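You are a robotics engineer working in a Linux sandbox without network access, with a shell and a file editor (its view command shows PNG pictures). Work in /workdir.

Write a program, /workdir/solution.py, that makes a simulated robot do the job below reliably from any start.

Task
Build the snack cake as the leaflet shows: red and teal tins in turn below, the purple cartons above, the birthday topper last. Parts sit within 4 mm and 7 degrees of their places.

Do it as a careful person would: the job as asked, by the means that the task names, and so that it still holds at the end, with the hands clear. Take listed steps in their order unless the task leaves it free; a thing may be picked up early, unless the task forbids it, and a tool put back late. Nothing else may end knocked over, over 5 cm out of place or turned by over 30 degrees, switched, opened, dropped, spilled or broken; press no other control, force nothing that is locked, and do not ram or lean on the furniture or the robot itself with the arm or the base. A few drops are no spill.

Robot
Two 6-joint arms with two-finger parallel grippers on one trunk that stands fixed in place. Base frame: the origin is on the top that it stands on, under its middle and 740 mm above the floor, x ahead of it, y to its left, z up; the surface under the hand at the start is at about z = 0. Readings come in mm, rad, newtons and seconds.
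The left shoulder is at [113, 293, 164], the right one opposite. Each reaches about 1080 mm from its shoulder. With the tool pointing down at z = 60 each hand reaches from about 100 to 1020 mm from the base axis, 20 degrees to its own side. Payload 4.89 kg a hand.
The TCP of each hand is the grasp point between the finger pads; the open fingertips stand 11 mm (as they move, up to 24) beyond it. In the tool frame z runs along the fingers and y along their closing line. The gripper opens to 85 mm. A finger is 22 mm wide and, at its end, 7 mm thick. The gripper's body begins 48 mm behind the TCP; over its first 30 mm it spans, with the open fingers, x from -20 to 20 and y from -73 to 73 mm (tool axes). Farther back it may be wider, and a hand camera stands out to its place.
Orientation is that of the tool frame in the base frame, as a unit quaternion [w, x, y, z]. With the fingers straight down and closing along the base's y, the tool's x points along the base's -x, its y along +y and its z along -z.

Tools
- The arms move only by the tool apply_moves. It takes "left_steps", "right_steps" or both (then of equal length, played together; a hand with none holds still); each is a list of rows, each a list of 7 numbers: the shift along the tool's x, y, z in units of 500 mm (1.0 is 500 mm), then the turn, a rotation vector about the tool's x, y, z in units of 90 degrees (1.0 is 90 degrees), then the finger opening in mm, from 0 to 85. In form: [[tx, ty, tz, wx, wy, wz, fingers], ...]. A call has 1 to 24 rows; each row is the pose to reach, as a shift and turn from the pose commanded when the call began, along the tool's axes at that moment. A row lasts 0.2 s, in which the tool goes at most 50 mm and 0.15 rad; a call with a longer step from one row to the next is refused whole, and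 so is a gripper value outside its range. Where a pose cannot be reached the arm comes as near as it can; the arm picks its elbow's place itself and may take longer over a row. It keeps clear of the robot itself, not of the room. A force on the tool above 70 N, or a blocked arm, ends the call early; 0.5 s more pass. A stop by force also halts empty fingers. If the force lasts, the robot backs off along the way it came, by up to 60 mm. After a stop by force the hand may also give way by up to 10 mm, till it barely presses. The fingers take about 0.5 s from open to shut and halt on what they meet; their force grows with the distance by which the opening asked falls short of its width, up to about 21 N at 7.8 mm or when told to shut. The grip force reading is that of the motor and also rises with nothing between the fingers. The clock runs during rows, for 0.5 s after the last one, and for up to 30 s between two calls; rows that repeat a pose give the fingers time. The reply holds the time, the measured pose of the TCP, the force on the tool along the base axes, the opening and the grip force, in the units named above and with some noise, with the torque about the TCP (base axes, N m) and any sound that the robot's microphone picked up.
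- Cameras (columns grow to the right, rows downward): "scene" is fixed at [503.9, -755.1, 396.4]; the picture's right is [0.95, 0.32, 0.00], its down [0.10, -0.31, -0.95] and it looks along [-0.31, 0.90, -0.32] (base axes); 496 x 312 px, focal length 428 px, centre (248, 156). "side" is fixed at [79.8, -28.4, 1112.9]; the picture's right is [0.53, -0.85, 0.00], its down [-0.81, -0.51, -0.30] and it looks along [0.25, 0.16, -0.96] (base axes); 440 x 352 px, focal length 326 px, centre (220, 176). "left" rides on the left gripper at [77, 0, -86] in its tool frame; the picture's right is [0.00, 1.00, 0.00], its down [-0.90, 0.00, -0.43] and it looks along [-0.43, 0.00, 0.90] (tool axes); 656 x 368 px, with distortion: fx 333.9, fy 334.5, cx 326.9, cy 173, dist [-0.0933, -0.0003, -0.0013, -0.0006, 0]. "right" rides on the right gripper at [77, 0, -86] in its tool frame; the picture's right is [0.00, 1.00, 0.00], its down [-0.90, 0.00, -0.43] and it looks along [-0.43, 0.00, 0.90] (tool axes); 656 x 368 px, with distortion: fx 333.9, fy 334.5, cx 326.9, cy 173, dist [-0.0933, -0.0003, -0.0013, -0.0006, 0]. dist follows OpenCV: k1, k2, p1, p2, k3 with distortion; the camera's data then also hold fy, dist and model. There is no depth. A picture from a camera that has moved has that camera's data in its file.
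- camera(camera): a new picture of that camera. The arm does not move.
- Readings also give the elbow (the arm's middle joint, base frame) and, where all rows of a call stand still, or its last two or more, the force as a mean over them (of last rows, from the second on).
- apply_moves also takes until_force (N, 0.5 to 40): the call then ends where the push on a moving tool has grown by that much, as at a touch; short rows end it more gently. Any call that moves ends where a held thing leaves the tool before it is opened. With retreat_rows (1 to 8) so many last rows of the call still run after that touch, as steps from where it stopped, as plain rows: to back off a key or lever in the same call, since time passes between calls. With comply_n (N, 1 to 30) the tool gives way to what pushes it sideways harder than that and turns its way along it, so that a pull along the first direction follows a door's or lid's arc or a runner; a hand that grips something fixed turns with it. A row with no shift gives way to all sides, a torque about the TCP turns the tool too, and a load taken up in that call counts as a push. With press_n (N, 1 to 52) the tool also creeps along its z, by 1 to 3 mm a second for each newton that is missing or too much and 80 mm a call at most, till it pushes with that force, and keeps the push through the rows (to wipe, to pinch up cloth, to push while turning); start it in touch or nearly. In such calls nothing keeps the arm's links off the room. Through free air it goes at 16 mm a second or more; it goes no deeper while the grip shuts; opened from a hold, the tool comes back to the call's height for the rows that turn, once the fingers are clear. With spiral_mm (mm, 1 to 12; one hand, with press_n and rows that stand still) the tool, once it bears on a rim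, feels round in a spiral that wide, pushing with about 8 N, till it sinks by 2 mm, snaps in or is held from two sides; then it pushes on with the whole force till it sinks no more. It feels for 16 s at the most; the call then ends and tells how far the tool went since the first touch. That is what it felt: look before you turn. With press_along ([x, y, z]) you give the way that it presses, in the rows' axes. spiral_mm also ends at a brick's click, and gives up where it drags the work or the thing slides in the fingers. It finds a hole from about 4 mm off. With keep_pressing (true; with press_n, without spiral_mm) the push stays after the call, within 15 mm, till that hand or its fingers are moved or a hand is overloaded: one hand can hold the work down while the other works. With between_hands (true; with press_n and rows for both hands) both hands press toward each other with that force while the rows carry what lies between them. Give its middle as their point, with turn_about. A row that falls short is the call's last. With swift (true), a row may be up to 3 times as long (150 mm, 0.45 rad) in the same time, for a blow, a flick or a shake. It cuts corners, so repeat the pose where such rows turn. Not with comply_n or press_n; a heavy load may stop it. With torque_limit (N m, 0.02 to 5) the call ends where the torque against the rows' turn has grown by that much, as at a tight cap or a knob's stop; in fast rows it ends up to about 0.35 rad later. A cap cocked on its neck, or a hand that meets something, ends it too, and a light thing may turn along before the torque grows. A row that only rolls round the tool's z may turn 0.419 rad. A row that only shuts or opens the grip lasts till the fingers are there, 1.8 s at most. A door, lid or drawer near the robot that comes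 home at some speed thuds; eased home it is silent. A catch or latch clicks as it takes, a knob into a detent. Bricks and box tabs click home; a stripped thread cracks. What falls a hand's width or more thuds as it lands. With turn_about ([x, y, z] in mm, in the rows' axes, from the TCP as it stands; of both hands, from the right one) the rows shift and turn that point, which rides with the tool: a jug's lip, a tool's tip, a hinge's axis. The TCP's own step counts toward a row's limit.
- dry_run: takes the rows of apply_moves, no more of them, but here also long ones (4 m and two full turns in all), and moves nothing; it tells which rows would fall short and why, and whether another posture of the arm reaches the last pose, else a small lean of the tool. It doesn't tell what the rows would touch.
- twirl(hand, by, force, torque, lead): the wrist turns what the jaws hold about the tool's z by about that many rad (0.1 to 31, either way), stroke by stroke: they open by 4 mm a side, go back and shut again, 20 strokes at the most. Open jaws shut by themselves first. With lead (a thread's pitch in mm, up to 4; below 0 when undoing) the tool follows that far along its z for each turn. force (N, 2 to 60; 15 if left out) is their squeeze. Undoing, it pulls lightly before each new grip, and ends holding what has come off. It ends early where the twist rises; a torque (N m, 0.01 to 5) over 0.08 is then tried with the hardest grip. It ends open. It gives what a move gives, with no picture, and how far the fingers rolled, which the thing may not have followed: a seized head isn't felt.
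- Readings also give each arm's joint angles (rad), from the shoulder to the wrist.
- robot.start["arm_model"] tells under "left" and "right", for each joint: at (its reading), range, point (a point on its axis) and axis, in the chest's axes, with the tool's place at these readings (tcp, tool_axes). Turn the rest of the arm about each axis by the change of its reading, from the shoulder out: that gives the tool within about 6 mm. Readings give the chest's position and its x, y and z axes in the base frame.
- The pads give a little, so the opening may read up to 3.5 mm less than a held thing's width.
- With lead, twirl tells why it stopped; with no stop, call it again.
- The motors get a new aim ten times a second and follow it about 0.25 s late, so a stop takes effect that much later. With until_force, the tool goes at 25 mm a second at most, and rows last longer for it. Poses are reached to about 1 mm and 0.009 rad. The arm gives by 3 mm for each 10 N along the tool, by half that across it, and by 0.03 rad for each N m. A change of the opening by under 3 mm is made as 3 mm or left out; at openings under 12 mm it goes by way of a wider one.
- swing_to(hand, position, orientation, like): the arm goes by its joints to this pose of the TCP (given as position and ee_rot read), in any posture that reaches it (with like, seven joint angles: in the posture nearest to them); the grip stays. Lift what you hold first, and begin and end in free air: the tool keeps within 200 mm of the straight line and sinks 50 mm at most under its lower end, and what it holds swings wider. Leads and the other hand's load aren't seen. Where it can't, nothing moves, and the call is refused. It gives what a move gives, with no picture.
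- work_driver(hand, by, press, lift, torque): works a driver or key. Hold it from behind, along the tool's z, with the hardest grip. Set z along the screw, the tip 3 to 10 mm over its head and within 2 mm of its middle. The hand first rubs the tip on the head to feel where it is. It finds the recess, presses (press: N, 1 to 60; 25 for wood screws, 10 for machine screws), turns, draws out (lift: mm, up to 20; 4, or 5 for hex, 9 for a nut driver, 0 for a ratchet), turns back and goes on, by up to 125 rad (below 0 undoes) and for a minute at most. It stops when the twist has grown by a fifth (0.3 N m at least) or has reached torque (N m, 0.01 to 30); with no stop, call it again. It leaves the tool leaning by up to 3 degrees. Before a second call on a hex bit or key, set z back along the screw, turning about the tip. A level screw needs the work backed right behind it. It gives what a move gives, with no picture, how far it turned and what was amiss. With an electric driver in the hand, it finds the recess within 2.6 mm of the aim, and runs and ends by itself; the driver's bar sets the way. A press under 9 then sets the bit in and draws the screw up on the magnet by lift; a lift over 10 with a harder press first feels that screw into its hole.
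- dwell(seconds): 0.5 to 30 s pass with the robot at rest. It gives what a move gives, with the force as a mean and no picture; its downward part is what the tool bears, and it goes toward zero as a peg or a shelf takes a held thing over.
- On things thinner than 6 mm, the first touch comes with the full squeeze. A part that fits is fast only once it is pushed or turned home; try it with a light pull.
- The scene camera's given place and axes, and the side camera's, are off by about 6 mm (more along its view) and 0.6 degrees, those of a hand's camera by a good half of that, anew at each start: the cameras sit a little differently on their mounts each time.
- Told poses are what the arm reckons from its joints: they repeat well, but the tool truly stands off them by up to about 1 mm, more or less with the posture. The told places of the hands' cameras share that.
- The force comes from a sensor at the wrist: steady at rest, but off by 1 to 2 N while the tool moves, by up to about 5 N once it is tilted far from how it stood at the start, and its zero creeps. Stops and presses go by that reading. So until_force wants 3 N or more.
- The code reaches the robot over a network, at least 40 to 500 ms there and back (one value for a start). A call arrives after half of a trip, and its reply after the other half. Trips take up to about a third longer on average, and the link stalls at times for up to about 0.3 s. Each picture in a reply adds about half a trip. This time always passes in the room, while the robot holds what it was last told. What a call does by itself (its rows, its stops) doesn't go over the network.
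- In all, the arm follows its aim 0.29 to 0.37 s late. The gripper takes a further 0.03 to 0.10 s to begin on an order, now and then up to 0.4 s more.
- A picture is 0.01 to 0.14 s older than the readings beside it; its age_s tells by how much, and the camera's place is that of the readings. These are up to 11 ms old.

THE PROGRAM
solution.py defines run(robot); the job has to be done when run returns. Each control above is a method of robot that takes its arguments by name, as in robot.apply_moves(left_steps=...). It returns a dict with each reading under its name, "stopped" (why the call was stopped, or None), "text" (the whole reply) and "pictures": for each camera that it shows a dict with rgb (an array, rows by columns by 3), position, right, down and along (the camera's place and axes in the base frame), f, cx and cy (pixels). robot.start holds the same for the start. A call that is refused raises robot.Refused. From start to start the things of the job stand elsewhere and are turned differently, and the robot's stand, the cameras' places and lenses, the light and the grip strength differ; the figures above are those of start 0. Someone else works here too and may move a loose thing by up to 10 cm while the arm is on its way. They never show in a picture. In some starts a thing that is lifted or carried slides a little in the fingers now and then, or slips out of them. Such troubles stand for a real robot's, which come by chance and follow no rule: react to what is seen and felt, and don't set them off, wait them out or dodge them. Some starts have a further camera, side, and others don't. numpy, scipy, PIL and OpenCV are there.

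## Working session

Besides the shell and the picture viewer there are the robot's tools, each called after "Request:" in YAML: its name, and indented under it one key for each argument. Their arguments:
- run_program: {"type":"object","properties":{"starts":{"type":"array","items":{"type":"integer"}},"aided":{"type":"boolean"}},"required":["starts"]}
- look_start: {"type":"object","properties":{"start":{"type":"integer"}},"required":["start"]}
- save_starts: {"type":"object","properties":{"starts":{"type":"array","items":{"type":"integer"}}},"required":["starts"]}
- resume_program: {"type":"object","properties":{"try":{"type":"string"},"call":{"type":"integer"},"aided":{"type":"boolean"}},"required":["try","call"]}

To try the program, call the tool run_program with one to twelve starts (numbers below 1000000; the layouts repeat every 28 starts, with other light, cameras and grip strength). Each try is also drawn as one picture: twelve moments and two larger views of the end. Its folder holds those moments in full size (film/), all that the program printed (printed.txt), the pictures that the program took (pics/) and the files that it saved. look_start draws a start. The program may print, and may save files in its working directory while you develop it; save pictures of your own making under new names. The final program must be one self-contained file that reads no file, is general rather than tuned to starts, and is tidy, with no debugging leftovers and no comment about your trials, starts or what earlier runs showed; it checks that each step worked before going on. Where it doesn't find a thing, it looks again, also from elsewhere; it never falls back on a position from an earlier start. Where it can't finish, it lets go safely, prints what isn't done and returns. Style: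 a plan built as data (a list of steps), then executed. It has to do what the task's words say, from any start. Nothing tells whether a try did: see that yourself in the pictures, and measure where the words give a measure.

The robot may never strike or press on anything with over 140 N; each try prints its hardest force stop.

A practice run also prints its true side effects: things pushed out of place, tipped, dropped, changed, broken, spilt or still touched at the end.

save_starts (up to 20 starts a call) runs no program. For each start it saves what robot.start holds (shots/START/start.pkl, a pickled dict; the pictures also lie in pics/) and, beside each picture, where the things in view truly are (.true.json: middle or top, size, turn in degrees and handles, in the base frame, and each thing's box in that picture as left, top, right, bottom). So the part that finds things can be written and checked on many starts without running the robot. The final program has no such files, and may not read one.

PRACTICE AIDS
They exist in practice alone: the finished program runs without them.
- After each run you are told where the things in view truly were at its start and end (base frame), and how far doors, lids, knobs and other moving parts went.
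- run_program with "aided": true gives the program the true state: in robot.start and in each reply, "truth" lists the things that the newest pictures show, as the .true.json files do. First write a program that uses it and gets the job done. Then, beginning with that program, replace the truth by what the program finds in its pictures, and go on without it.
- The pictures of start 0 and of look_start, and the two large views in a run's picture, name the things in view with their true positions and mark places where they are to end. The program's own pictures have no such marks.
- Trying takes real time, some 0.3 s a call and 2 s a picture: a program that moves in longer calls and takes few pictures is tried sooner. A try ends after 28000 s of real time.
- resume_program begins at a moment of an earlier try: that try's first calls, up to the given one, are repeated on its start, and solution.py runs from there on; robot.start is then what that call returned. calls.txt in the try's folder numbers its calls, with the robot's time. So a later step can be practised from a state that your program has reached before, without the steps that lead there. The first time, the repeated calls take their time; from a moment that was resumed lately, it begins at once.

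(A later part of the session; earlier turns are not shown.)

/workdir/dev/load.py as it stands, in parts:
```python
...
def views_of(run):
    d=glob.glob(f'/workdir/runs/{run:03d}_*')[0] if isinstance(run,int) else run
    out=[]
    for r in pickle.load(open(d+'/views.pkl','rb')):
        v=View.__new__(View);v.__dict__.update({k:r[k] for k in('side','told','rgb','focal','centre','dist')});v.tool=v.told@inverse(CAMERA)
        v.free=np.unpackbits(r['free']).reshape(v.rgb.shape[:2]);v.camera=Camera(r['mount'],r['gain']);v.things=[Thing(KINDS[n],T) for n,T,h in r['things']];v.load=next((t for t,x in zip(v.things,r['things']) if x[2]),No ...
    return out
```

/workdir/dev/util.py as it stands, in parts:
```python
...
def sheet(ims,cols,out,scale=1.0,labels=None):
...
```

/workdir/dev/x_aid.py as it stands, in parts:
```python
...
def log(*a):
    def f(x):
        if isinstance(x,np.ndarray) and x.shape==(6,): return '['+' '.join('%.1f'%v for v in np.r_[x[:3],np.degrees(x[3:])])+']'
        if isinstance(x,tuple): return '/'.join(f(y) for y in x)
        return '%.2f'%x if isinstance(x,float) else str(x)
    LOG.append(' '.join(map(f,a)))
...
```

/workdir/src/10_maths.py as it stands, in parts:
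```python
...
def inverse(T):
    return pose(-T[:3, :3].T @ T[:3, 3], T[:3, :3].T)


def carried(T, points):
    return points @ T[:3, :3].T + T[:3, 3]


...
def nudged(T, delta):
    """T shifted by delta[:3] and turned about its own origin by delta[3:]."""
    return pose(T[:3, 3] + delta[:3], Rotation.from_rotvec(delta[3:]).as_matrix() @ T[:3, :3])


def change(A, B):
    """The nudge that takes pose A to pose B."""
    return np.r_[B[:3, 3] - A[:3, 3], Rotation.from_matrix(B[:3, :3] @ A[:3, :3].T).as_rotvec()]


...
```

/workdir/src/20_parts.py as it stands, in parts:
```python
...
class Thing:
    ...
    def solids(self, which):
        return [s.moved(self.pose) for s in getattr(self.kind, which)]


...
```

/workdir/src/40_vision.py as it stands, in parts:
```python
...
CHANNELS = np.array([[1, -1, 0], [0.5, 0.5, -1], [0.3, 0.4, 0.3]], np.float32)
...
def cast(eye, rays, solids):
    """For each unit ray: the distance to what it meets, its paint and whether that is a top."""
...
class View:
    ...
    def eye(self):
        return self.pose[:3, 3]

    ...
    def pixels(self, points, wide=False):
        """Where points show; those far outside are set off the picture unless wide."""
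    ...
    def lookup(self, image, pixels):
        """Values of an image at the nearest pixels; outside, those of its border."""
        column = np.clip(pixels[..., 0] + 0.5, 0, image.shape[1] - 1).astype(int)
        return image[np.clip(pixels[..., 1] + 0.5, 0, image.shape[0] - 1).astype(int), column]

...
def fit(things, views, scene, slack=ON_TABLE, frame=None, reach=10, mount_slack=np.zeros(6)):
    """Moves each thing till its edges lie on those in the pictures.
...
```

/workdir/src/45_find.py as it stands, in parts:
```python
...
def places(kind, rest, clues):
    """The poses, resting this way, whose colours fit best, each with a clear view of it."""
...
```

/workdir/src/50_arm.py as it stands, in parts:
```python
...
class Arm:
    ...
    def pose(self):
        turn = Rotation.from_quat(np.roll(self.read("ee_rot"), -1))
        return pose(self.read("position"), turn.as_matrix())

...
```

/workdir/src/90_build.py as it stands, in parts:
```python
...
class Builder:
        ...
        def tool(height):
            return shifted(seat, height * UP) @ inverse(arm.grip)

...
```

View /workdir/start0/pics/000_scene.png

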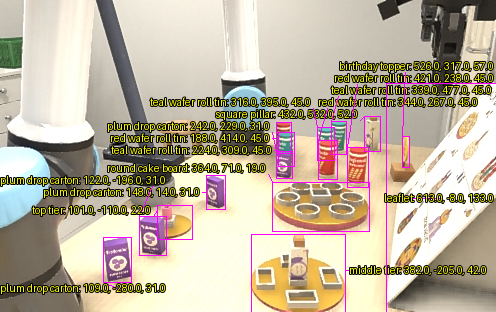

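```bash
cd /workdir && ls runs | tail -30; ls runs/033_start0; cat runs/033_start0/log.txt | head -120; cat dev/util.py dev/why.py dev/x_sq.py
```

```text
027_start2
027_start23
027_start3
027_start7
028_start12
028_start17
028_start2
028_start3
028_start7
029_start12
029_start3
029_start7
030_start20
031_start20
032_start48
033_start0
033_start3
034_start0
034_start1
034_start29
034_start3
034_start57
035_start29
035_start3
036_start0
036_start1
036_start29
036_start3
037_start29
037_start3
calls.txt
film
film.png
log.txt
pics
printed.txt
solution.py
views.pkl
#0 #1 #2 #3 #4 #5 #6 #7
find leaflet 1.16 [518.28 -12.98   0.08] 0.00
find board 1.68 [363.11  65.61   0.97] 0.00
find middle tier 1.17 [ 389.31 -203.09    0.35] 0.00
find top tier 1.66 [  96.54 -114.55    0.18] 0.00
find red tin 1.52 [348.4  268.84  -0.02] 0.00
find teal tin 1.25 [226.46 305.49  -0.04] 0.00
find red tin 1.49 [426.95 239.12   0.02] 0.00
find teal tin 1.21 [341.02 473.56  -0.09] 0.00
find red tin 1.34 [189.47 410.07  -0.02] 0.00
find teal tin 1.14 [314.27 395.36  -0.04] 0.00
find topper 1.38 [526.48 317.74   4.98] 0.00
find carton 1.37 [143.79  12.67   0.01] 0.00
find carton 1.36 [ 118.08 -201.31    0.02] 0.00
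find carton 1.41 [ 111.22 -280.38    0.  ] 0.00
find carton 1.33 [238.85 227.87  -0.05] 0.00
find pillar 1.42 [430.3  534.25   0.01] 0.00 #8 #9 #10 #11
mount left 0.96/5027 [-1.4 3.7 2.5 126.1 74.5 240.6] #12 #13 #14 #15
mount right 0.96/7056 [1.4 0.8 8.8 -297.9 160.4 -22.9]
== pillar True left 2.62 0.00 121.90 #16
  see teal tin 0.00/0 [0.0 0.0 0.0 0.0 0.0 0.0]
  see pillar 0.82/104 [1.8 -3.1 0.1 0.0 0.0 -0.4] #17
  see teal tin 0.00/0 [0.0 0.0 0.0 0.0 0.0 0.0]
  see pillar 0.51/144 [-0.3 -0.2 0.5 0.0 0.0 0.3]
gap 30.00 19.9 #18
  load 0.92/195 [0.4 -0.1 6.5 0.0 -0.9 0.1]
  cake 0.98/710 [-0.7 -1.1 0.4 0.0 0.0 0.0] #19
  load 0.69/180 [-0.5 0.0 0.8 -0.0 0.5 -0.0]
  cake 0.97/882 [0.3 0.2 -0.1 0.0 0.0 -0.0]
  aim [-0.1 -0.0 -1.0 0.1 -0.1 -0.1]
  touch True 0.08 [-0.3 -0.4  0.8] [ 0.03 -0.04  0.01] #20
  placed 0.87/151 [-2.3 -2.7 0.1 -1.0 1.0 0.3]
== red tin True left 2.29 0.00 158.70 #21
  see red tin 0.89/55 [-4.7 -2.3 0.0 0.0 0.0 0.0]
  see red tin 0.70/220 [-5.7 -1.5 0.3 0.0 0.0 0.0]
  see topper 0.84/68 [0.6 -0.9 0.2 0.0 0.0 -1.3] #22
  see red tin 0.74/148 [-0.1 -0.4 -0.1 0.0 0.0 0.0]
  see red tin 0.72/374 [-0.1 0.3 0.5 0.0 0.0 -0.0]
  see topper 0.45/22 [8.3 -1.1 0.1 0.0 0.0 4.7]
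touch 41.70 0.9
gap 40.50 5.9 #23
  load 0.71/275 [0.9 0.1 -1.1 -0.2 0.0 0.0]
  cake 0.91/1104 [-0.3 -0.3 -0.2 0.0 0.0 0.0] #24
  load 0.80/270 [-0.0 -0.0 0.0 -0.1 0.0 -0.0]
  cake 0.90/1460 [0.3 -0.1 -0.1 0.0 0.0 0.0]
  aim [0.2 0.4 0.0 0.1 0.2 0.3]
  touch True 0.16 [0.1 0.2 0.7] [0.   0.04 0.01] #25
  placed 0.85/197 [-1.1 0.4 -0.5 0.6 0.5 -0.0]
== teal tin True left 3.10 0.00 199.50 #26
  see teal tin 0.63/216 [-1.7 3.4 -0.2 0.0 0.0 0.1]
  see teal tin 0.62/63 [2.3 -1.5 -0.0 0.0 0.0 0.0] #27
  see teal tin 0.79/368 [-0.2 -0.3 0.7 0.0 0.0 -0.0]
  see teal tin 0.35/210 [0.1 -0.3 0.1 0.0 0.0 0.0]
touch 41.70 0.9
gap 41.10 5.6 #28
  load 0.74/261 [-1.1 -0.1 -0.2 0.4 0.1 0.0]
  cake 0.92/1124 [-0.6 -0.1 -0.1 0.0 0.0 -0.0] #29
  load 0.65/273 [-0.3 0.1 0.3 -0.1 -0.4 -0.0]
  cake 0.96/690 [0.4 -0.1 0.3 0.0 0.0 -0.1]
  aim [0.1 -0.6 -0.3 -0.4 -0.1 -0.3]
  touch True 10.53 [0.4 0.4 0.6] [ 0.05 -0.04  0.  ] #30
  load 0.74/263 [0.1 -0.0 -0.2 0.1 0.6 0.0]
  cake 0.92/1107 [-0.3 0.1 -0.1 0.0 0.0 0.1] #31
  load 0.61/269 [0.0 0.0 -0.2 -0.1 -0.4 -0.0]
  cake 0.97/669 [0.3 0.2 0.2 0.0 0.0 -0.1]
  aim [0.1 0.4 -0.3 -0.0 -0.0 0.0]
  touch True 10.34 [ 0.3 -0.2  0.1] [0.07 0.02 0.  ]
  spiral stopped in row 3 (left hand): it sank and bears again, or is held from two sides; the commanded pose is now the measured one -1.86 [ 0.3 -0.2  1.1] 0.1, 164.0]
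chest axes: [[1.0, 0.0, 0.0], [0.0, 1.0, 0.0], [0.0, 0.0, 1.0]]
stopped in row 3 (left hand): it sank and bears again, or is held from two sides; the commanded pose is now the measured one #32
  placed 0.72/199 [-3.0 -2.0 0.5 -1.1 1.6 0.1]
== teal tin True left 3.08 0.00 255.70 #33
  see red tin 0.85/140 [0.5 0.4 0.3 0.0 0.0 0.0]
  see teal tin 0.00/0 [0.0 0.0 0.0 0.0 0.0 0.0]
  see red tin 0.81/123 [-1.7 3.4 0.2 0.0 0.0 -0.0]
  see teal tin 0.64/215 [-0.0 0.5 -0.3 0.0 0.0 0.0] #34
  see red tin 0.66/82 [-0.0 -0.1 0.4 0.0 0.0 0.0]
  see teal tin 0.00/0 [0.0 0.0 0.0 0.0 0.0 0.0]
  see red tin 0.85/80 [-0.2 0.2 0.4 0.0 0.0 -0.0]
  see teal tin 0.81/368 [-0.1 -0.0 0.7 0.0 0.0 -0.0]
touch 41.70 0.2
touch 41.10 1.8
gap 40.50 6.2 #35
  load 0.77/269 [-0.5 0.0 -0.4 -0.1 -0.2 -0.0]
  cake 0.87/982 [-0.2 -0.5 -0.3 0.0 0.0 -0.1] #36
  load 0.40/234 [3.4 0.1 -3.3 0.0 4.4 0.0]
  cake 0.80/1086 [-0.1 0.2 0.1 0.0 0.0 0.1]
  aim [-0.5 -0.2 -0.1 -0.1 0.2 0.1]
  touch True 14.37 [ 0.2 -0.1  0.4] [0.01 0.07 0.  ] #37
  load 0.72/260 [-3.4 -0.0 2.9 -0.0 -4.2 0.0]
  cake 0.87/1040 [-0.2 0.1 -0.2 0.0 0.0 -0.0] #38
  load 0.52/242 [-1.4 0.0 5.2 0.1 1.6 -0.0]
  cake 0.81/1215 [0.4 -0.2 0.5 0.0 0.0 0.1]
  aim [-0.5 -0.5 -0.1 -0.2 -0.0 -0.1]
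  touch False -3.63 [ 0.2  0.1 -0.2] [-0.01  0.03  0.  ] #39
  placed 0.62/186 [0.1 -0.7 -1.2 -0.6 0.3 0.0]
== red tin True left 2.84 0.00 309.50 #40
  see red tin 0.74/216 [-0.1 0.4 -0.2 0.0 0.0 0.0]
  see teal tin 0.00/0 [0.0 0.0 0.0 0.0 0.0 0.0]
  see carton 0.54/54 [2.5 0.7 -0.0 0.0 0.0 -3.4] #41
  see red tin 0.67/355 [-0.1 0.1 0.3 0.0 0.0 -0.0]
  see teal tin 0.00/0 [0.0 0.0 0.0 0.0 0.0 0.0]
  see carton 0.76/67 [-0.4 -1.0 0.0 0.0 0.0 3.8]
touch 41.70 0.7
gap 40.50 5.9 #42
  load 0.71/259 [-0.1 -0.2 -0.5 -0.4 -0.5 -0.0]
  cake 0.82/880 [-0.2 0.3 -0.5 0.0 0.0 -0.1] #43
  load 0.76/266 [0.2 -0.0 -0.3 -0.1 -0.2 -0.0]
  cake 0.90/503 [0.0 0.1 0.3 0.0 0.0 -0.0]
  aim [-0.3 0.2 0.0 -0.1 0.0 -0.1]
  touch True 0.07 [-0.2 -0.2  0.4] [0.06 0.02 0.01] #44
  placed 0.83/201 [-0.4 -0.6 0.1 0.0 0.2 0.0]
== red tin True left 16.78 45.00 346.80 #45
  see teal tin 0.76/155 [-2.3 2.3 -0.1 0.0 0.0 -0.0]
  see red tin 0.96/168 [0.8 -0.7 0.3 0.0 0.0 -0.0] #46
  see teal tin 0.73/15 [0.5 -0.6 0.0 0.0 0.0 0.0]
  see red tin 1.00/94 [0.2 0.4 -0.2 0.0 0.0 -0.0]
touch 41.70 1.4
gap 40.80 5.9 #47
  load 1.00/46 [-1.0 -0.2 -0.6 -0.0 1.8 -0.0]
import json,glob,pickle,numpy as np
def truth(i):
    T={}
    for f in glob.glob(f'/workdir/shots/{i}/pics/*.true.json'):
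        for t in json.load(open(f))['things']:
            T[(t['name'],tuple(t['centre']))]=t
    return list(T.values())
def start(i): return pickle.load(open(f'/workdir/shots/{i}/start.pkl','rb'))
import cv2
def sheet(ims,cols,out,scale=1.0,labels=None):
    L=[]
    for k,im in enumerate(ims):
        im=np.ascontiguousarray(im[:,:,::-1])
        if scale!=1: im=cv2.resize(im,None,fx=scale,fy=scale,interpolation=cv2.INTER_CUBIC if scale>1 else cv2.INTER_AREA)
        cv2.putText(im,str(labels[k] if labels else k),(4,16),0,0.55,(255,0,0),2)
        L.append(im)
    H=max(i.shape[0] for i in L);W=max(i.shape[1] for i in L)
    L=[np.pad(i,((0,H-i.shape[0]),(0,W-i.shape[1]),(0,0))) for i in L]
    while len(L)%cols: L.append(np.zeros_like(L[0]))
    cv2.imwrite(out,np.vstack([np.hstack(L[r:r+cols]) for r in range(0,len(L),cols)]))
def parts(self,q,gap=None,cargo=None):
    tools,rods=self.linkage.layout(q);centres,radii,limb=rod_beads(rods);hand=hand_beads(self.span if gap is None else gap)
    if cargo is not None: hand=np.vstack([hand,np.c_[cargo,np.zeros(len(cargo))]])
    centres=np.hstack([centres,carried(tools[0],hand[:,:3])[None]]);radii=np.r_[radii,hand[:,3]];limb=np.r_[limb,np.full(len(hand),HAND)];R=np.r_[LIMB_ROOM,0][limb];c={}
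    def add(n,v,m=slice(None)): c[f'{n}-{limb[m][v.argmin()]}']=min(v.min(),c.get(f'{n}-{limb[m][v.argmin()]}',99))
    for t in self.cell.things:
        if t is not self.load: add(t.kind.name,nearest(t.solids('hull'),centres,radii)[0]-R)
    add('room',np.minimum(centres-ROOM_FROM,ROOM_TO-centres).min(2)[0]-radii)
    for n,b,f in(('mast',self.cell.fixtures,UPPER),('other',self.other.solids(self.other.joints)+self.other.linkage.foot,UPPER),('foot',self.linkage.foot,WRIST)): m=limb>=f;add(n,nearest(b,centres[:,m],radii[m])[0]-SELF_ROOM,m)
    for k in np.flatnonzero(ROD_LIMBS<WRIST): m=limb>=max(ROD_LIMBS[k]+2,WRIST);add(f'self{k}',rod_distance(centres[:,m],rods[:,k,0],rods[:,k,1])[0]-radii[m]-ROD_RADII[k]-SELF_ROOM,m)
    return c
def why(self,T,gap=None,cargo=None):
    q=self.linkage.joints(T)
    if np.isnan(q).any(): return 'noIK'
    c=parts(self,q,gap,cargo);k=min(c,key=c.get);return f'{k}:{c[k]:.0f}'
def _run(robot):
    b=Builder(robot,make_plan());cell=b.cell;_detect(cell);cell.lost=[];b.cake=cell.all(BOARD)[0]
    tins=[t for t in cell.things if t.kind in(RED_TIN,TEAL_TIN)]
    def state(arm,t0): return f"{cell.reading['clock']-t0:.1f}:{arm.gap}/{float(arm.read('grasp_force'))}"+('!' if cell.reading['stopped'] else '')
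    def raw(arm,*rows):
        t0=cell.reading['clock']
        cell.reading=robot.apply_moves(**{arm.side+'_steps':[[0,0,z/500,0,0,0,o] for z,o in rows]})
        return state(arm,t0)
    def goto(t):
        for arm in sorted(cell.arms,key=lambda a:norm(a.linkage.shoulder-t.pose[:3,3])):
            for cost,tool,w in sorted(holds(t.kind,0),key=lambda h:(h[2],h[0]))[:1]:
                T=[t.pose@a@tool for a in alike(t.kind)];c=strain(arm,T,w,t,arm.free_pans())
                if c.min()<np.inf:
                    try: arm.other.make_way([T[c.argmin()]]);arm.fingers(w+SPARE_OPENING);arm.go(T[c.argmin()]);return arm,w
                    except Trouble as e: log(e)
        raise Trouble('skip')
    log('max',raw(cell.arms[0],(0,0)))
    def touch(arm,w,under,least):
        o=[]
        for k in range(6):
            o.append(raw(arm,(0,w-under)))
            if arm.read('grasp_force')>=least: break
            raw(arm,(0,w+4))
        return ','.join(o)
    def air(arm,w): return [touch(arm,w,1,1.5),raw(arm,(-5,w-1)),raw(arm,(0,w-4)),raw(arm,(5,w-4))]
    def wait(arm,w): r=[touch(arm,w,1,1.5)];robot.dwell(seconds=3);return r+[raw(arm,(0,w-4))]
    def light(arm,w): return [touch(arm,w,.5,.4),raw(arm,(0,w-3.5))]
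    def lifting(arm,w): return [touch(arm,w,1,1.5),raw(arm,(-5,w-4)),raw(arm,(5,w-4))]
    def twirl(arm,w):
        t0=cell.reading['clock'];T=arm.pose;cell.reading=robot.twirl(hand=arm.side,by=-.15,force=4,lead=-1);r=[state(arm,t0),cell.reading['text'][-260:].replace('\n',' '),str(change(T,arm.pose))]
        arm.opening=w+SPARE_OPENING;arm.aim=arm.pose;arm.fingers(arm.opening);arm.glide(T);return r
    def carry(arm,w):
        r=[touch(arm,w,1,2)];arm.opening=w-1;arm.aim=T=arm.pose
        arm.glide(shifted(T,120*UP),42)
        for k in range(3): arm.glide(shifted(T,(0,50*(-1)**k,200)),42)
        arm.glide(shifted(T,120*UP),42);arm.glide(shifted(T,8*UP),42);F=[]
        for k in range(11): raw(arm,(1,w-1));F.append(float(arm.read('force')[2]))
        return r+[str(F).replace(' ','')]
    jobs=list(zip(tins,[air,wait,light,twirl,lifting,carry]))+list(zip(cell.all(CARTON),[air,light,twirl,carry]))
    for t,job in jobs:
        try: arm,w=goto(t)
        except Trouble as e: log(e);continue
        O=w+SPARE_OPENING
        for n in range(1 if job is carry else 3):
            try: r=job(arm,w)
            except Trouble as e: r=[str(e)]
            log(t.kind.name[:3],job.__name__,*r);raw(arm,(0,O))
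            if any('!' in x for x in r): break
        log('   after',raw(arm,(0,w-1)));raw(arm,(0,O));arm.opening=O;arm.aim=arm.pose;arm.glide(shifted(arm.aim,70*UP))
```

```bash
cd /workdir/dev && cat > a.py <<'E'
from load import *
V=views_of('/workdir/runs/033_start0')
ks=[17,18,19,34,35,36,37,38,47]
sheet([V[k].rgb for k in ks],3,'/tmp/a.png',0.9,ks)
E
python a.py; cat ../runs/033_start0/calls.txt | sed -n 60,75p | cut -c1-260
```

```text
60 173.1 s camera
61 175.5 s apply_moves
62 177.3 s apply_moves
63 181.6 s apply_moves
64 182.1 s camera
65 185.5 s apply_moves
66 186.1 s camera
67 188.3 s apply_moves
68 191.4 s apply_moves
69 193.3 s apply_moves
70 196.1 s apply_moves
71 196.7 s camera
72 199.5 s apply_moves
73 201.3 s apply_moves
74 205.7 s apply_moves
75 206.3 s camera
```

View /tmp/a.png

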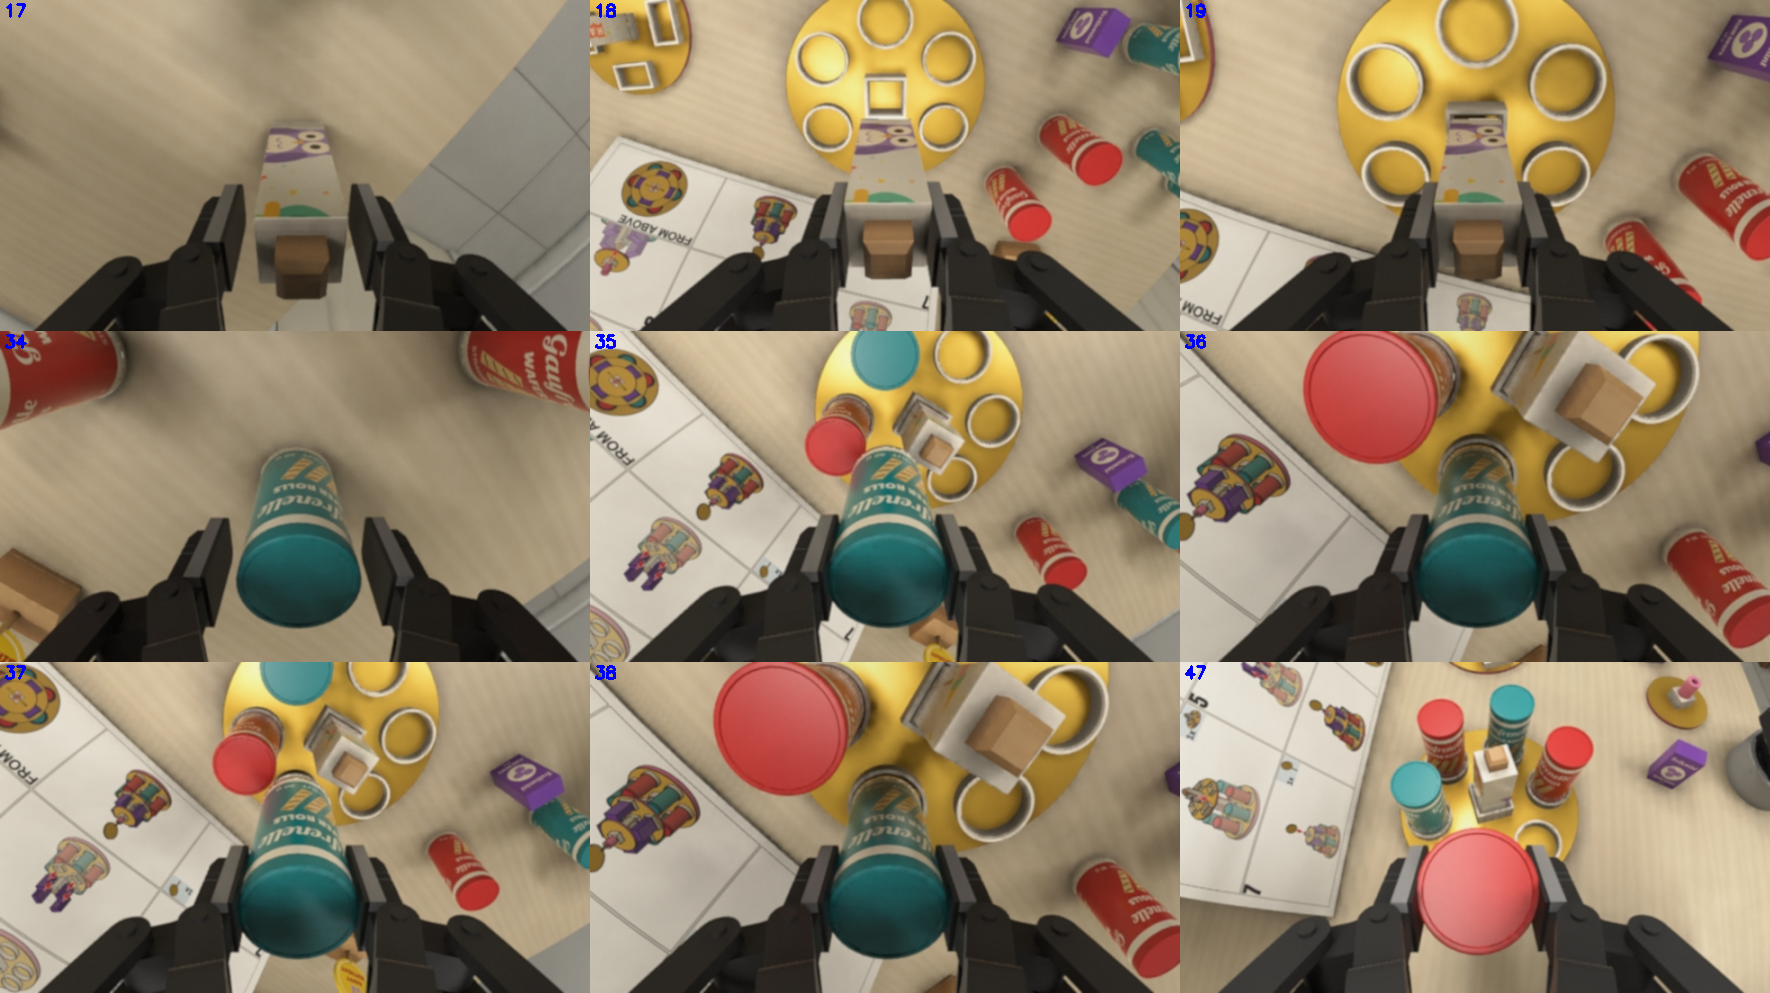

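```bash
cd /workdir && cat > src/47_track.py <<'E'
# ---------------------------------------------------------------- following a part in the fingers

IN_HAND = np.array([3, 0.4, 5, 0.006, 0.1, 0.01])
SLIDES = np.array([(x, 0, z, 0, turn, 0) for x in np.arange(-7.5, 8, 1.5) for z in range(-16, 17, 2)
                   for turn in np.arange(-0.28, 0.3, 0.04)])
BLURS = (2.6, 1.1)


def relief(view, blur):
    """The pattern of a picture, freed from light and shade."""
    free = view.free[..., None].astype(np.float32)
    image = cv2.transform(np.log(view.rgb + np.float32(12)), CHANNELS) * free
    fine, coarse = (cv2.GaussianBlur(image, (0, 0), size)
                    / (cv2.GaussianBlur(free, (0, 0), size)[..., None] + 1e-3) for size in (blur, 2.5 * blur))
    return np.tanh(12 * (fine - coarse)) * free


def sampled(image, pixels):
    """Values of an image between its pixels, for rows of places."""
    return cv2.remap(image, pixels.astype(np.float32), None, cv2.INTER_LINEAR)


class Portrait:
    """How a part looked as it was gripped; by this its slides in the fingers are measured."""

    def __init__(self, view, thing):
        x, y = np.mgrid[-1:1:0.005, -0.5:0.6:0.005].reshape(2, -1)
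        rays = np.c_[x, y, np.ones(len(x))] @ view.pose[:3, :3].T
        rays /= norm(rays, axis=1, keepdims=True)
        depth = cast(view.eye, rays, thing.solids("looks"))[0]
        points = view.eye + (rays * depth[:, None])[depth < np.inf]
        points = points[view.lookup(view.free, view.pixels(points)) > 0]
        points = np.random.default_rng(0).permutation(points)[:4000]
        self.points = carried(inverse(thing.pose), points)
        self.patterns = {blur: sampled(relief(view, blur), view.pixels(points)[None])[0] for blur in BLURS}

    def match(self, view, grip):
        """The part's pose in the tool's frame now, and from 0 to 1 how well the picture agrees."""
        points = carried(grip, self.points)

        def shown(image, moves, few=slice(None)):
            turns = Rotation.from_rotvec(moves[:, 3:]).as_matrix().transpose(0, 2, 1)
            return sampled(image, view.pixels(carried(view.tool, points[few] @ turns + moves[:, None, :3])))

        def agreement(values, pattern):
            return (values * pattern).sum((1, 2)) / np.sqrt((values ** 2).sum((1, 2)) * (pattern ** 2).sum() + 1)

        images = {blur: relief(view, blur) for blur in BLURS}
        coarse = self.patterns[BLURS[0]]
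        few = np.argsort(-norm(coarse, axis=1))[:len(coarse) // 2:len(coarse) // 500 + 1]
        votes = agreement(shown(images[BLURS[0]], SLIDES, few), coarse[few])
        probes = np.vstack([np.zeros(6), np.diag([0.2, 0.2, 0.3, 0.003, 0.003, 0.006])])
        results = []
        for move in (np.zeros(6), *SLIDES[np.argsort(-votes)[:3]]):
            for blur in np.repeat(BLURS, 6):
                pattern = self.patterns[blur]
                here, *near = shown(images[blur], move + probes).reshape(7, -1)
                rows, misfit = (near - here).T * IN_HAND / probes.sum(0), pattern.ravel() - here
                weight = 0.5 / (1 + (misfit / 0.3) ** 2)
                move = move + IN_HAND * np.linalg.solve(rows.T * weight @ rows + np.eye(6),
                                                        rows.T @ (weight * misfit) - move / IN_HAND)
            score = agreement(shown(images[blur], move[None]), pattern)[0]
            results.append((score - 0.01 * norm(move / IN_HAND), move))
        score, move = max(results, key=lambda result: result[0])
        return nudged(pose(), move) @ grip, float(score)
E
cd dev && cat > t_track.py <<'E'
from load import *
V=views_of('/workdir/runs/033_start0')
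for ref,ks in ((17,(18,19,20)),(22,(23,24)),(27,(28,29,30,31)),(34,(35,36,37,38)),(41,(42,43)),(46,(47,48,49,50,51))):
    v=V[ref];k=V[ref+1].load.kind
    t=min((t for t in v.things if t.kind is k),key=lambda t:norm(t.pose[:3,3]-v.tool[:3,3]));fit([t],[v],v.things)
    P=Portrait(v,t);g=inverse(v.tool)@t.pose
    for j in ks:
        t0=time.time();G,s=P.match(V[j],g);d=change(g,G);print(ref,j,k.name,len(P.points),'%.2f'%s,np.r_[d[:3],np.degrees(d[3:])],'%.2fs'%(time.time()-t0))
E
python t_track.py 2>&1 | grep -v Warn
```

```text
17 18 pillar 4000 0.75 [-0.32 -0.55  9.01  0.03  0.21 -0.14] 0.19s
17 19 pillar 4000 0.73 [-0.3  -0.54  8.94  0.02  0.19 -0.15] 0.14s
17 20 pillar 4000 0.01 [-25.22   0.15   1.7    0.17 -13.43  -0.03] 0.14s
22 23 red tin 4000 0.77 [-0.3  -0.44  1.68  0.12  0.39 -0.13] 0.13s
22 24 red tin 4000 0.78 [-0.15 -0.41  0.71  0.08  0.13 -0.15] 0.13s
27 28 teal tin 4000 0.81 [-0.01 -0.25  0.44  0.02  0.14 -0.21] 0.13s
27 29 teal tin 4000 0.80 [-0.06 -0.29  0.48  0.06  0.12 -0.22] 0.13s
27 30 teal tin 4000 0.81 [ 0.14 -0.21  0.4  -0.02  0.32 -0.17] 0.13s
27 31 teal tin 4000 0.81 [ 0.17 -0.23  0.38 -0.01  0.34 -0.19] 0.13s
34 35 teal tin 4000 0.80 [-0.09 -0.31  0.48  0.18  0.14  0.  ] 0.14s
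34 36 teal tin 4000 0.81 [-0.19 -0.19  0.62  0.05  0.14 -0.07] 0.13s
34 37 teal tin 4000 0.81 [-0.09 -0.29  0.36  0.17  0.1  -0.07] 0.13s
34 38 teal tin 4000 0.80 [-0.18 -0.2   0.58  0.08  0.14 -0.09] 0.13s
41 42 red tin 4000 0.77 [-0.35 -0.8   1.27 -0.18  0.25 -0.36] 0.13s
41 43 red tin 4000 0.77 [-0.35 -0.75  1.56 -0.21  0.37 -0.43] 0.14s
46 47 red tin 4000 0.39 [ 6.58 -0.51  7.29 -0.06  6.33 -0.21] 0.13s
46 48 red tin 4000 0.27 [ 6.55 -0.39  6.5  -0.05  5.91 -0.19] 0.13s
46 49 red tin 4000 0.42 [ 7.93 -0.45  7.74 -0.08  7.02 -0.3 ] 0.13s
46 50 red tin 4000 0.34 [ 7.15 -0.35  6.08 -0.06  5.92 -0.25] 0.13s
46 51 red tin 4000 0.10 [ 7.02  0.07  4.52 -0.    5.74  0.03] 0.13s
```

```bash
cd /workdir && for r in runs/037_start29 runs/037_start3 runs/036_start0; do echo $r; cut -c1-230 $r/log.txt | grep -v twirl | head -34; done; cat runs/033_start0/printed.txt | head
```

```text
runs/037_start29
survey 16 0.00
max 1.4:0.0/30.5
red air 1.2:41.6/0.6,1.2:41.2/1.9 0.9:41.2/2.5 1.2:40.0/8.4 1.0:40.0/8.5
red air 1.2:41.6/0.2,1.2:41.6/0.1,1.2:41.6/0.0,1.2:41.6/0.0,1.0:41.6/0.1,1.0:41.6/0.1 1.6:41.6/0.0 1.7:40.0/7.8 1.0:40.0/8.8
red air 1.2:40.8/0.6,1.0:40.8/0.2,1.1:40.8/0.0,1.2:40.8/0.0,1.0:40.8/0.1,1.0:40.8/0.2 1.6:40.8/0.0 1.7:40.0/7.3 1.0:40.0/8.6
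   after 1.6:41.6/0.1
tea wait 1.2:41.6/0.1,1.1:41.6/0.0,1.2:41.6/0.1,1.0:41.6/0.1,1.2:41.6/0.1,1.1:41.6/0.1 4.8:40.4/8.2
tea wait 1.2:41.2/0.8,1.2:41.2/0.4,1.3:41.2/0.5,1.2:41.2/0.1,1.0:41.2/0.1,1.0:41.2/0.0 4.7:40.4/6.5
tea wait 1.2:41.2/0.1,1.0:41.2/0.1,1.2:41.2/0.0,1.2:41.2/0.0,1.2:41.2/0.1,1.2:41.2/0.0 4.8:40.4/6.4
   after 1.1:41.2/1.4
skip
   after 1.2:41.2/0.0
red lifting 1.2:41.6/0.9,1.1:41.2/1.9 1.7:40.8/10.5 1.0:40.8/10.8
red lifting 1.2:41.6/1.6 1.6:40.8/10.2 1.0:40.8/10.5
red lifting 1.2:41.6/1.0,1.0:41.6/0.7,1.1:41.6/1.7 1.7:40.8/10.6 1.0:40.8/10.9
   after 1.2:41.6/1.8
tea carry 1.2:41.6/0.7,1.2:41.6/2.3 [0.1,0.2,0.1,0.0,0.0,0.3,0.3,1.0,3.6,3.8,3.4]
   after 1.2:41.6/1.1
car air 1.2:19.6/2.2 1.0:19.6/2.0 1.1:18.5/9.8 1.0:18.5/10.4
car air 1.2:19.2/1.9 1.0:19.2/1.9 1.1:18.5/9.4 1.0:18.5/9.6
car air 1.2:19.2/1.6 1.0:19.2/1.5 1.0:18.5/9.6 1.0:18.5/9.2
   after 1.2:19.2/1.6
skip
   after 1.2:18.9/0.1
car carry 1.2:19.6/2.3 [0.5,0.1,0.2,0.0,0.0,-0.4,-0.5,0.4,2.7,3.5,3.7]
   after 1.2:19.6/0.9
runs/037_start3
survey 16 0.00
max 1.3:0.0/35.1
red air 1.1:41.2/2.4 1.0:41.2/2.0 1.8:39.6/7.0 1.0:39.6/7.1
red air 1.2:41.2/0.2,1.1:41.2/0.0,1.1:41.2/0.0,1.1:41.2/0.1,1.1:41.2/0.0,1.1:41.2/0.1 1.6:41.2/0.0 1.0:40.0/5.8 0.9:40.0/7.0
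red air 1.2:41.6/0.0,1.0:41.6/0.0,1.2:41.6/0.1,1.2:41.6/0.0,1.2:41.6/0.0,1.1:41.6/0.1 1.6:41.6/0.1 1.6:39.6/8.6 1.0:39.6/9.3
   after 1.1:40.8/0.1
Traceback (most recent call last):
  File "solution.py", line 1603, in run
    try: _run(Spy(robot))
         ~~~~^^^^^^^^^^^^
  File "solution.py", line 1657, in _run
    log('   after',raw(arm,(0,w-1)));raw(arm,(0,O));arm.opening=O;arm.aim=arm.pose;arm.glide(shifted(arm.aim,70*UP))
                                                                                   ~~~~~~~~~^^^^^^^^^^^^^^^^^^^^^^^^
  File "solution.py", line 972, in glide
    self.follow([between(self.aim, goal, min(8.0, pace / 2))], pace, **options)
    ~~~~~~~~~~~^^^^^^^^^^^^^^^^^^^^^^^^^^^^^^^^^^^^^^^^^^^^^^^^^^^^^^^^^^^^^^^^
  File "solution.py", line 936, in follow
    raise Trouble(f"the {self.side} arm fell short")
<run_path>.Trouble: the left arm fell short

runs/036_start0
survey 16 0.00
skip
skip
== red tin (41, 45, 40) 1
1.7:41.7/0.4>2.4:39.9/0.1!
push -0.73 0.34 [-0.4,-0.2,3.0,3.2,3.0,3.6,3.1]
== teal tin (41, 45, 39.5) 16
1.8:41.7/0.3>1.7:40.8/3.0 1.6:41.1/1.2>1.6:40.8/2.7 1.7:41.1/0.7>1.6:40.8/2.8 1.8:41.1/1.1>1.7:40.8/3.2 1.7:41.1/0.6>1.6:40.8/2.9 1.6:41.1/1.6>1.6:40.8/3.2 1.6:41.1/0.5>1.7:40.8/2.8 1.6:41.1/0.9>1.5:40.8/2.9 1.7:41.1/1.1>1.6:40.8/
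push -1.07 0.30 [-0.2,0.6,3.0,4.8,5.1,4.9,4.9]
== red tin (41.3, 39.6) 16
1.6:42.0/0.3>1.8:41.1/3.5 1.5:42.0/0.1>2.2:41.1/4.1 1.6:42.0/0.3>1.5:41.1/4.3 1.8:42.0/0.0>2.1:41.1/4.3 1.6:42.0/0.2>1.7:41.1/3.8 1.8:42.0/0.0>2.1:41.1/3.7 1.7:42.0/0.0>2.4:41.1/3.8 1.8:42.0/0.1>1.4:41.1/4.4 1.7:42.0/0.1>1.6:41.1/
push -0.77 0.08 [-0.3,-0.4,1.7,3.1,4.1,4.0,4.0]
== teal tin (39.5,) 16
1.6:41.7/2.8 1.6:41.1/3.9 1.6:41.7/3.7 1.7:41.1/3.4 1.7:41.7/2.3 1.6:41.1/3.8 1.6:41.7/3.0 1.6:41.1/3.8 1.8:41.7/2.3 1.6:41.1/3.3 1.6:41.7/2.8 1.6:41.1/3.1 1.7:41.7/2.7 1.6:41.1/3.7 1.6:41.7/2.2 1.7:41.1/3.4
push -0.71 0.12 [0.1,-0.1,1.7,2.7,2.7,2.8,2.6]
== carton (18.3,) 16
1.5:19.2/2.0 1.6:19.5/2.3 1.6:19.5/2.1 1.6:19.5/2.5 1.7:19.5/1.9 1.6:19.5/1.6 1.7:19.5/2.1 1.6:19.5/2.6 1.6:19.5/2.2 1.8:19.5/2.1 1.6:19.5/1.7 1.7:19.5/2.4 1.6:19.5/2.1 1.7:19.5/2.5 1.7:19.5/1.6 1.7:19.5/1.8
push -0.34 0.49 [0.2,0.2,2.2,4.2,4.0,4.1,4.0]
== carton (19, 23, 18) 16
1.6:20.1/1.2>1.6:19.2/2.5 1.6:19.5/0.9>1.6:19.2/3.1 1.7:19.5/1.5>1.7:19.2/2.5 1.6:19.5/1.2>1.6:19.2/2.9 1.6:19.5/1.2>1.5:19.2/2.8 1.7:19.5/1.6>1.5:19.2/3.1 1.7:19.5/0.5>1.6:19.2/3.0 1.6:19.5/1.1>1.7:19.2/3.2 1.6:19.5/0.9>1.6:19.2/
skip
skip
```

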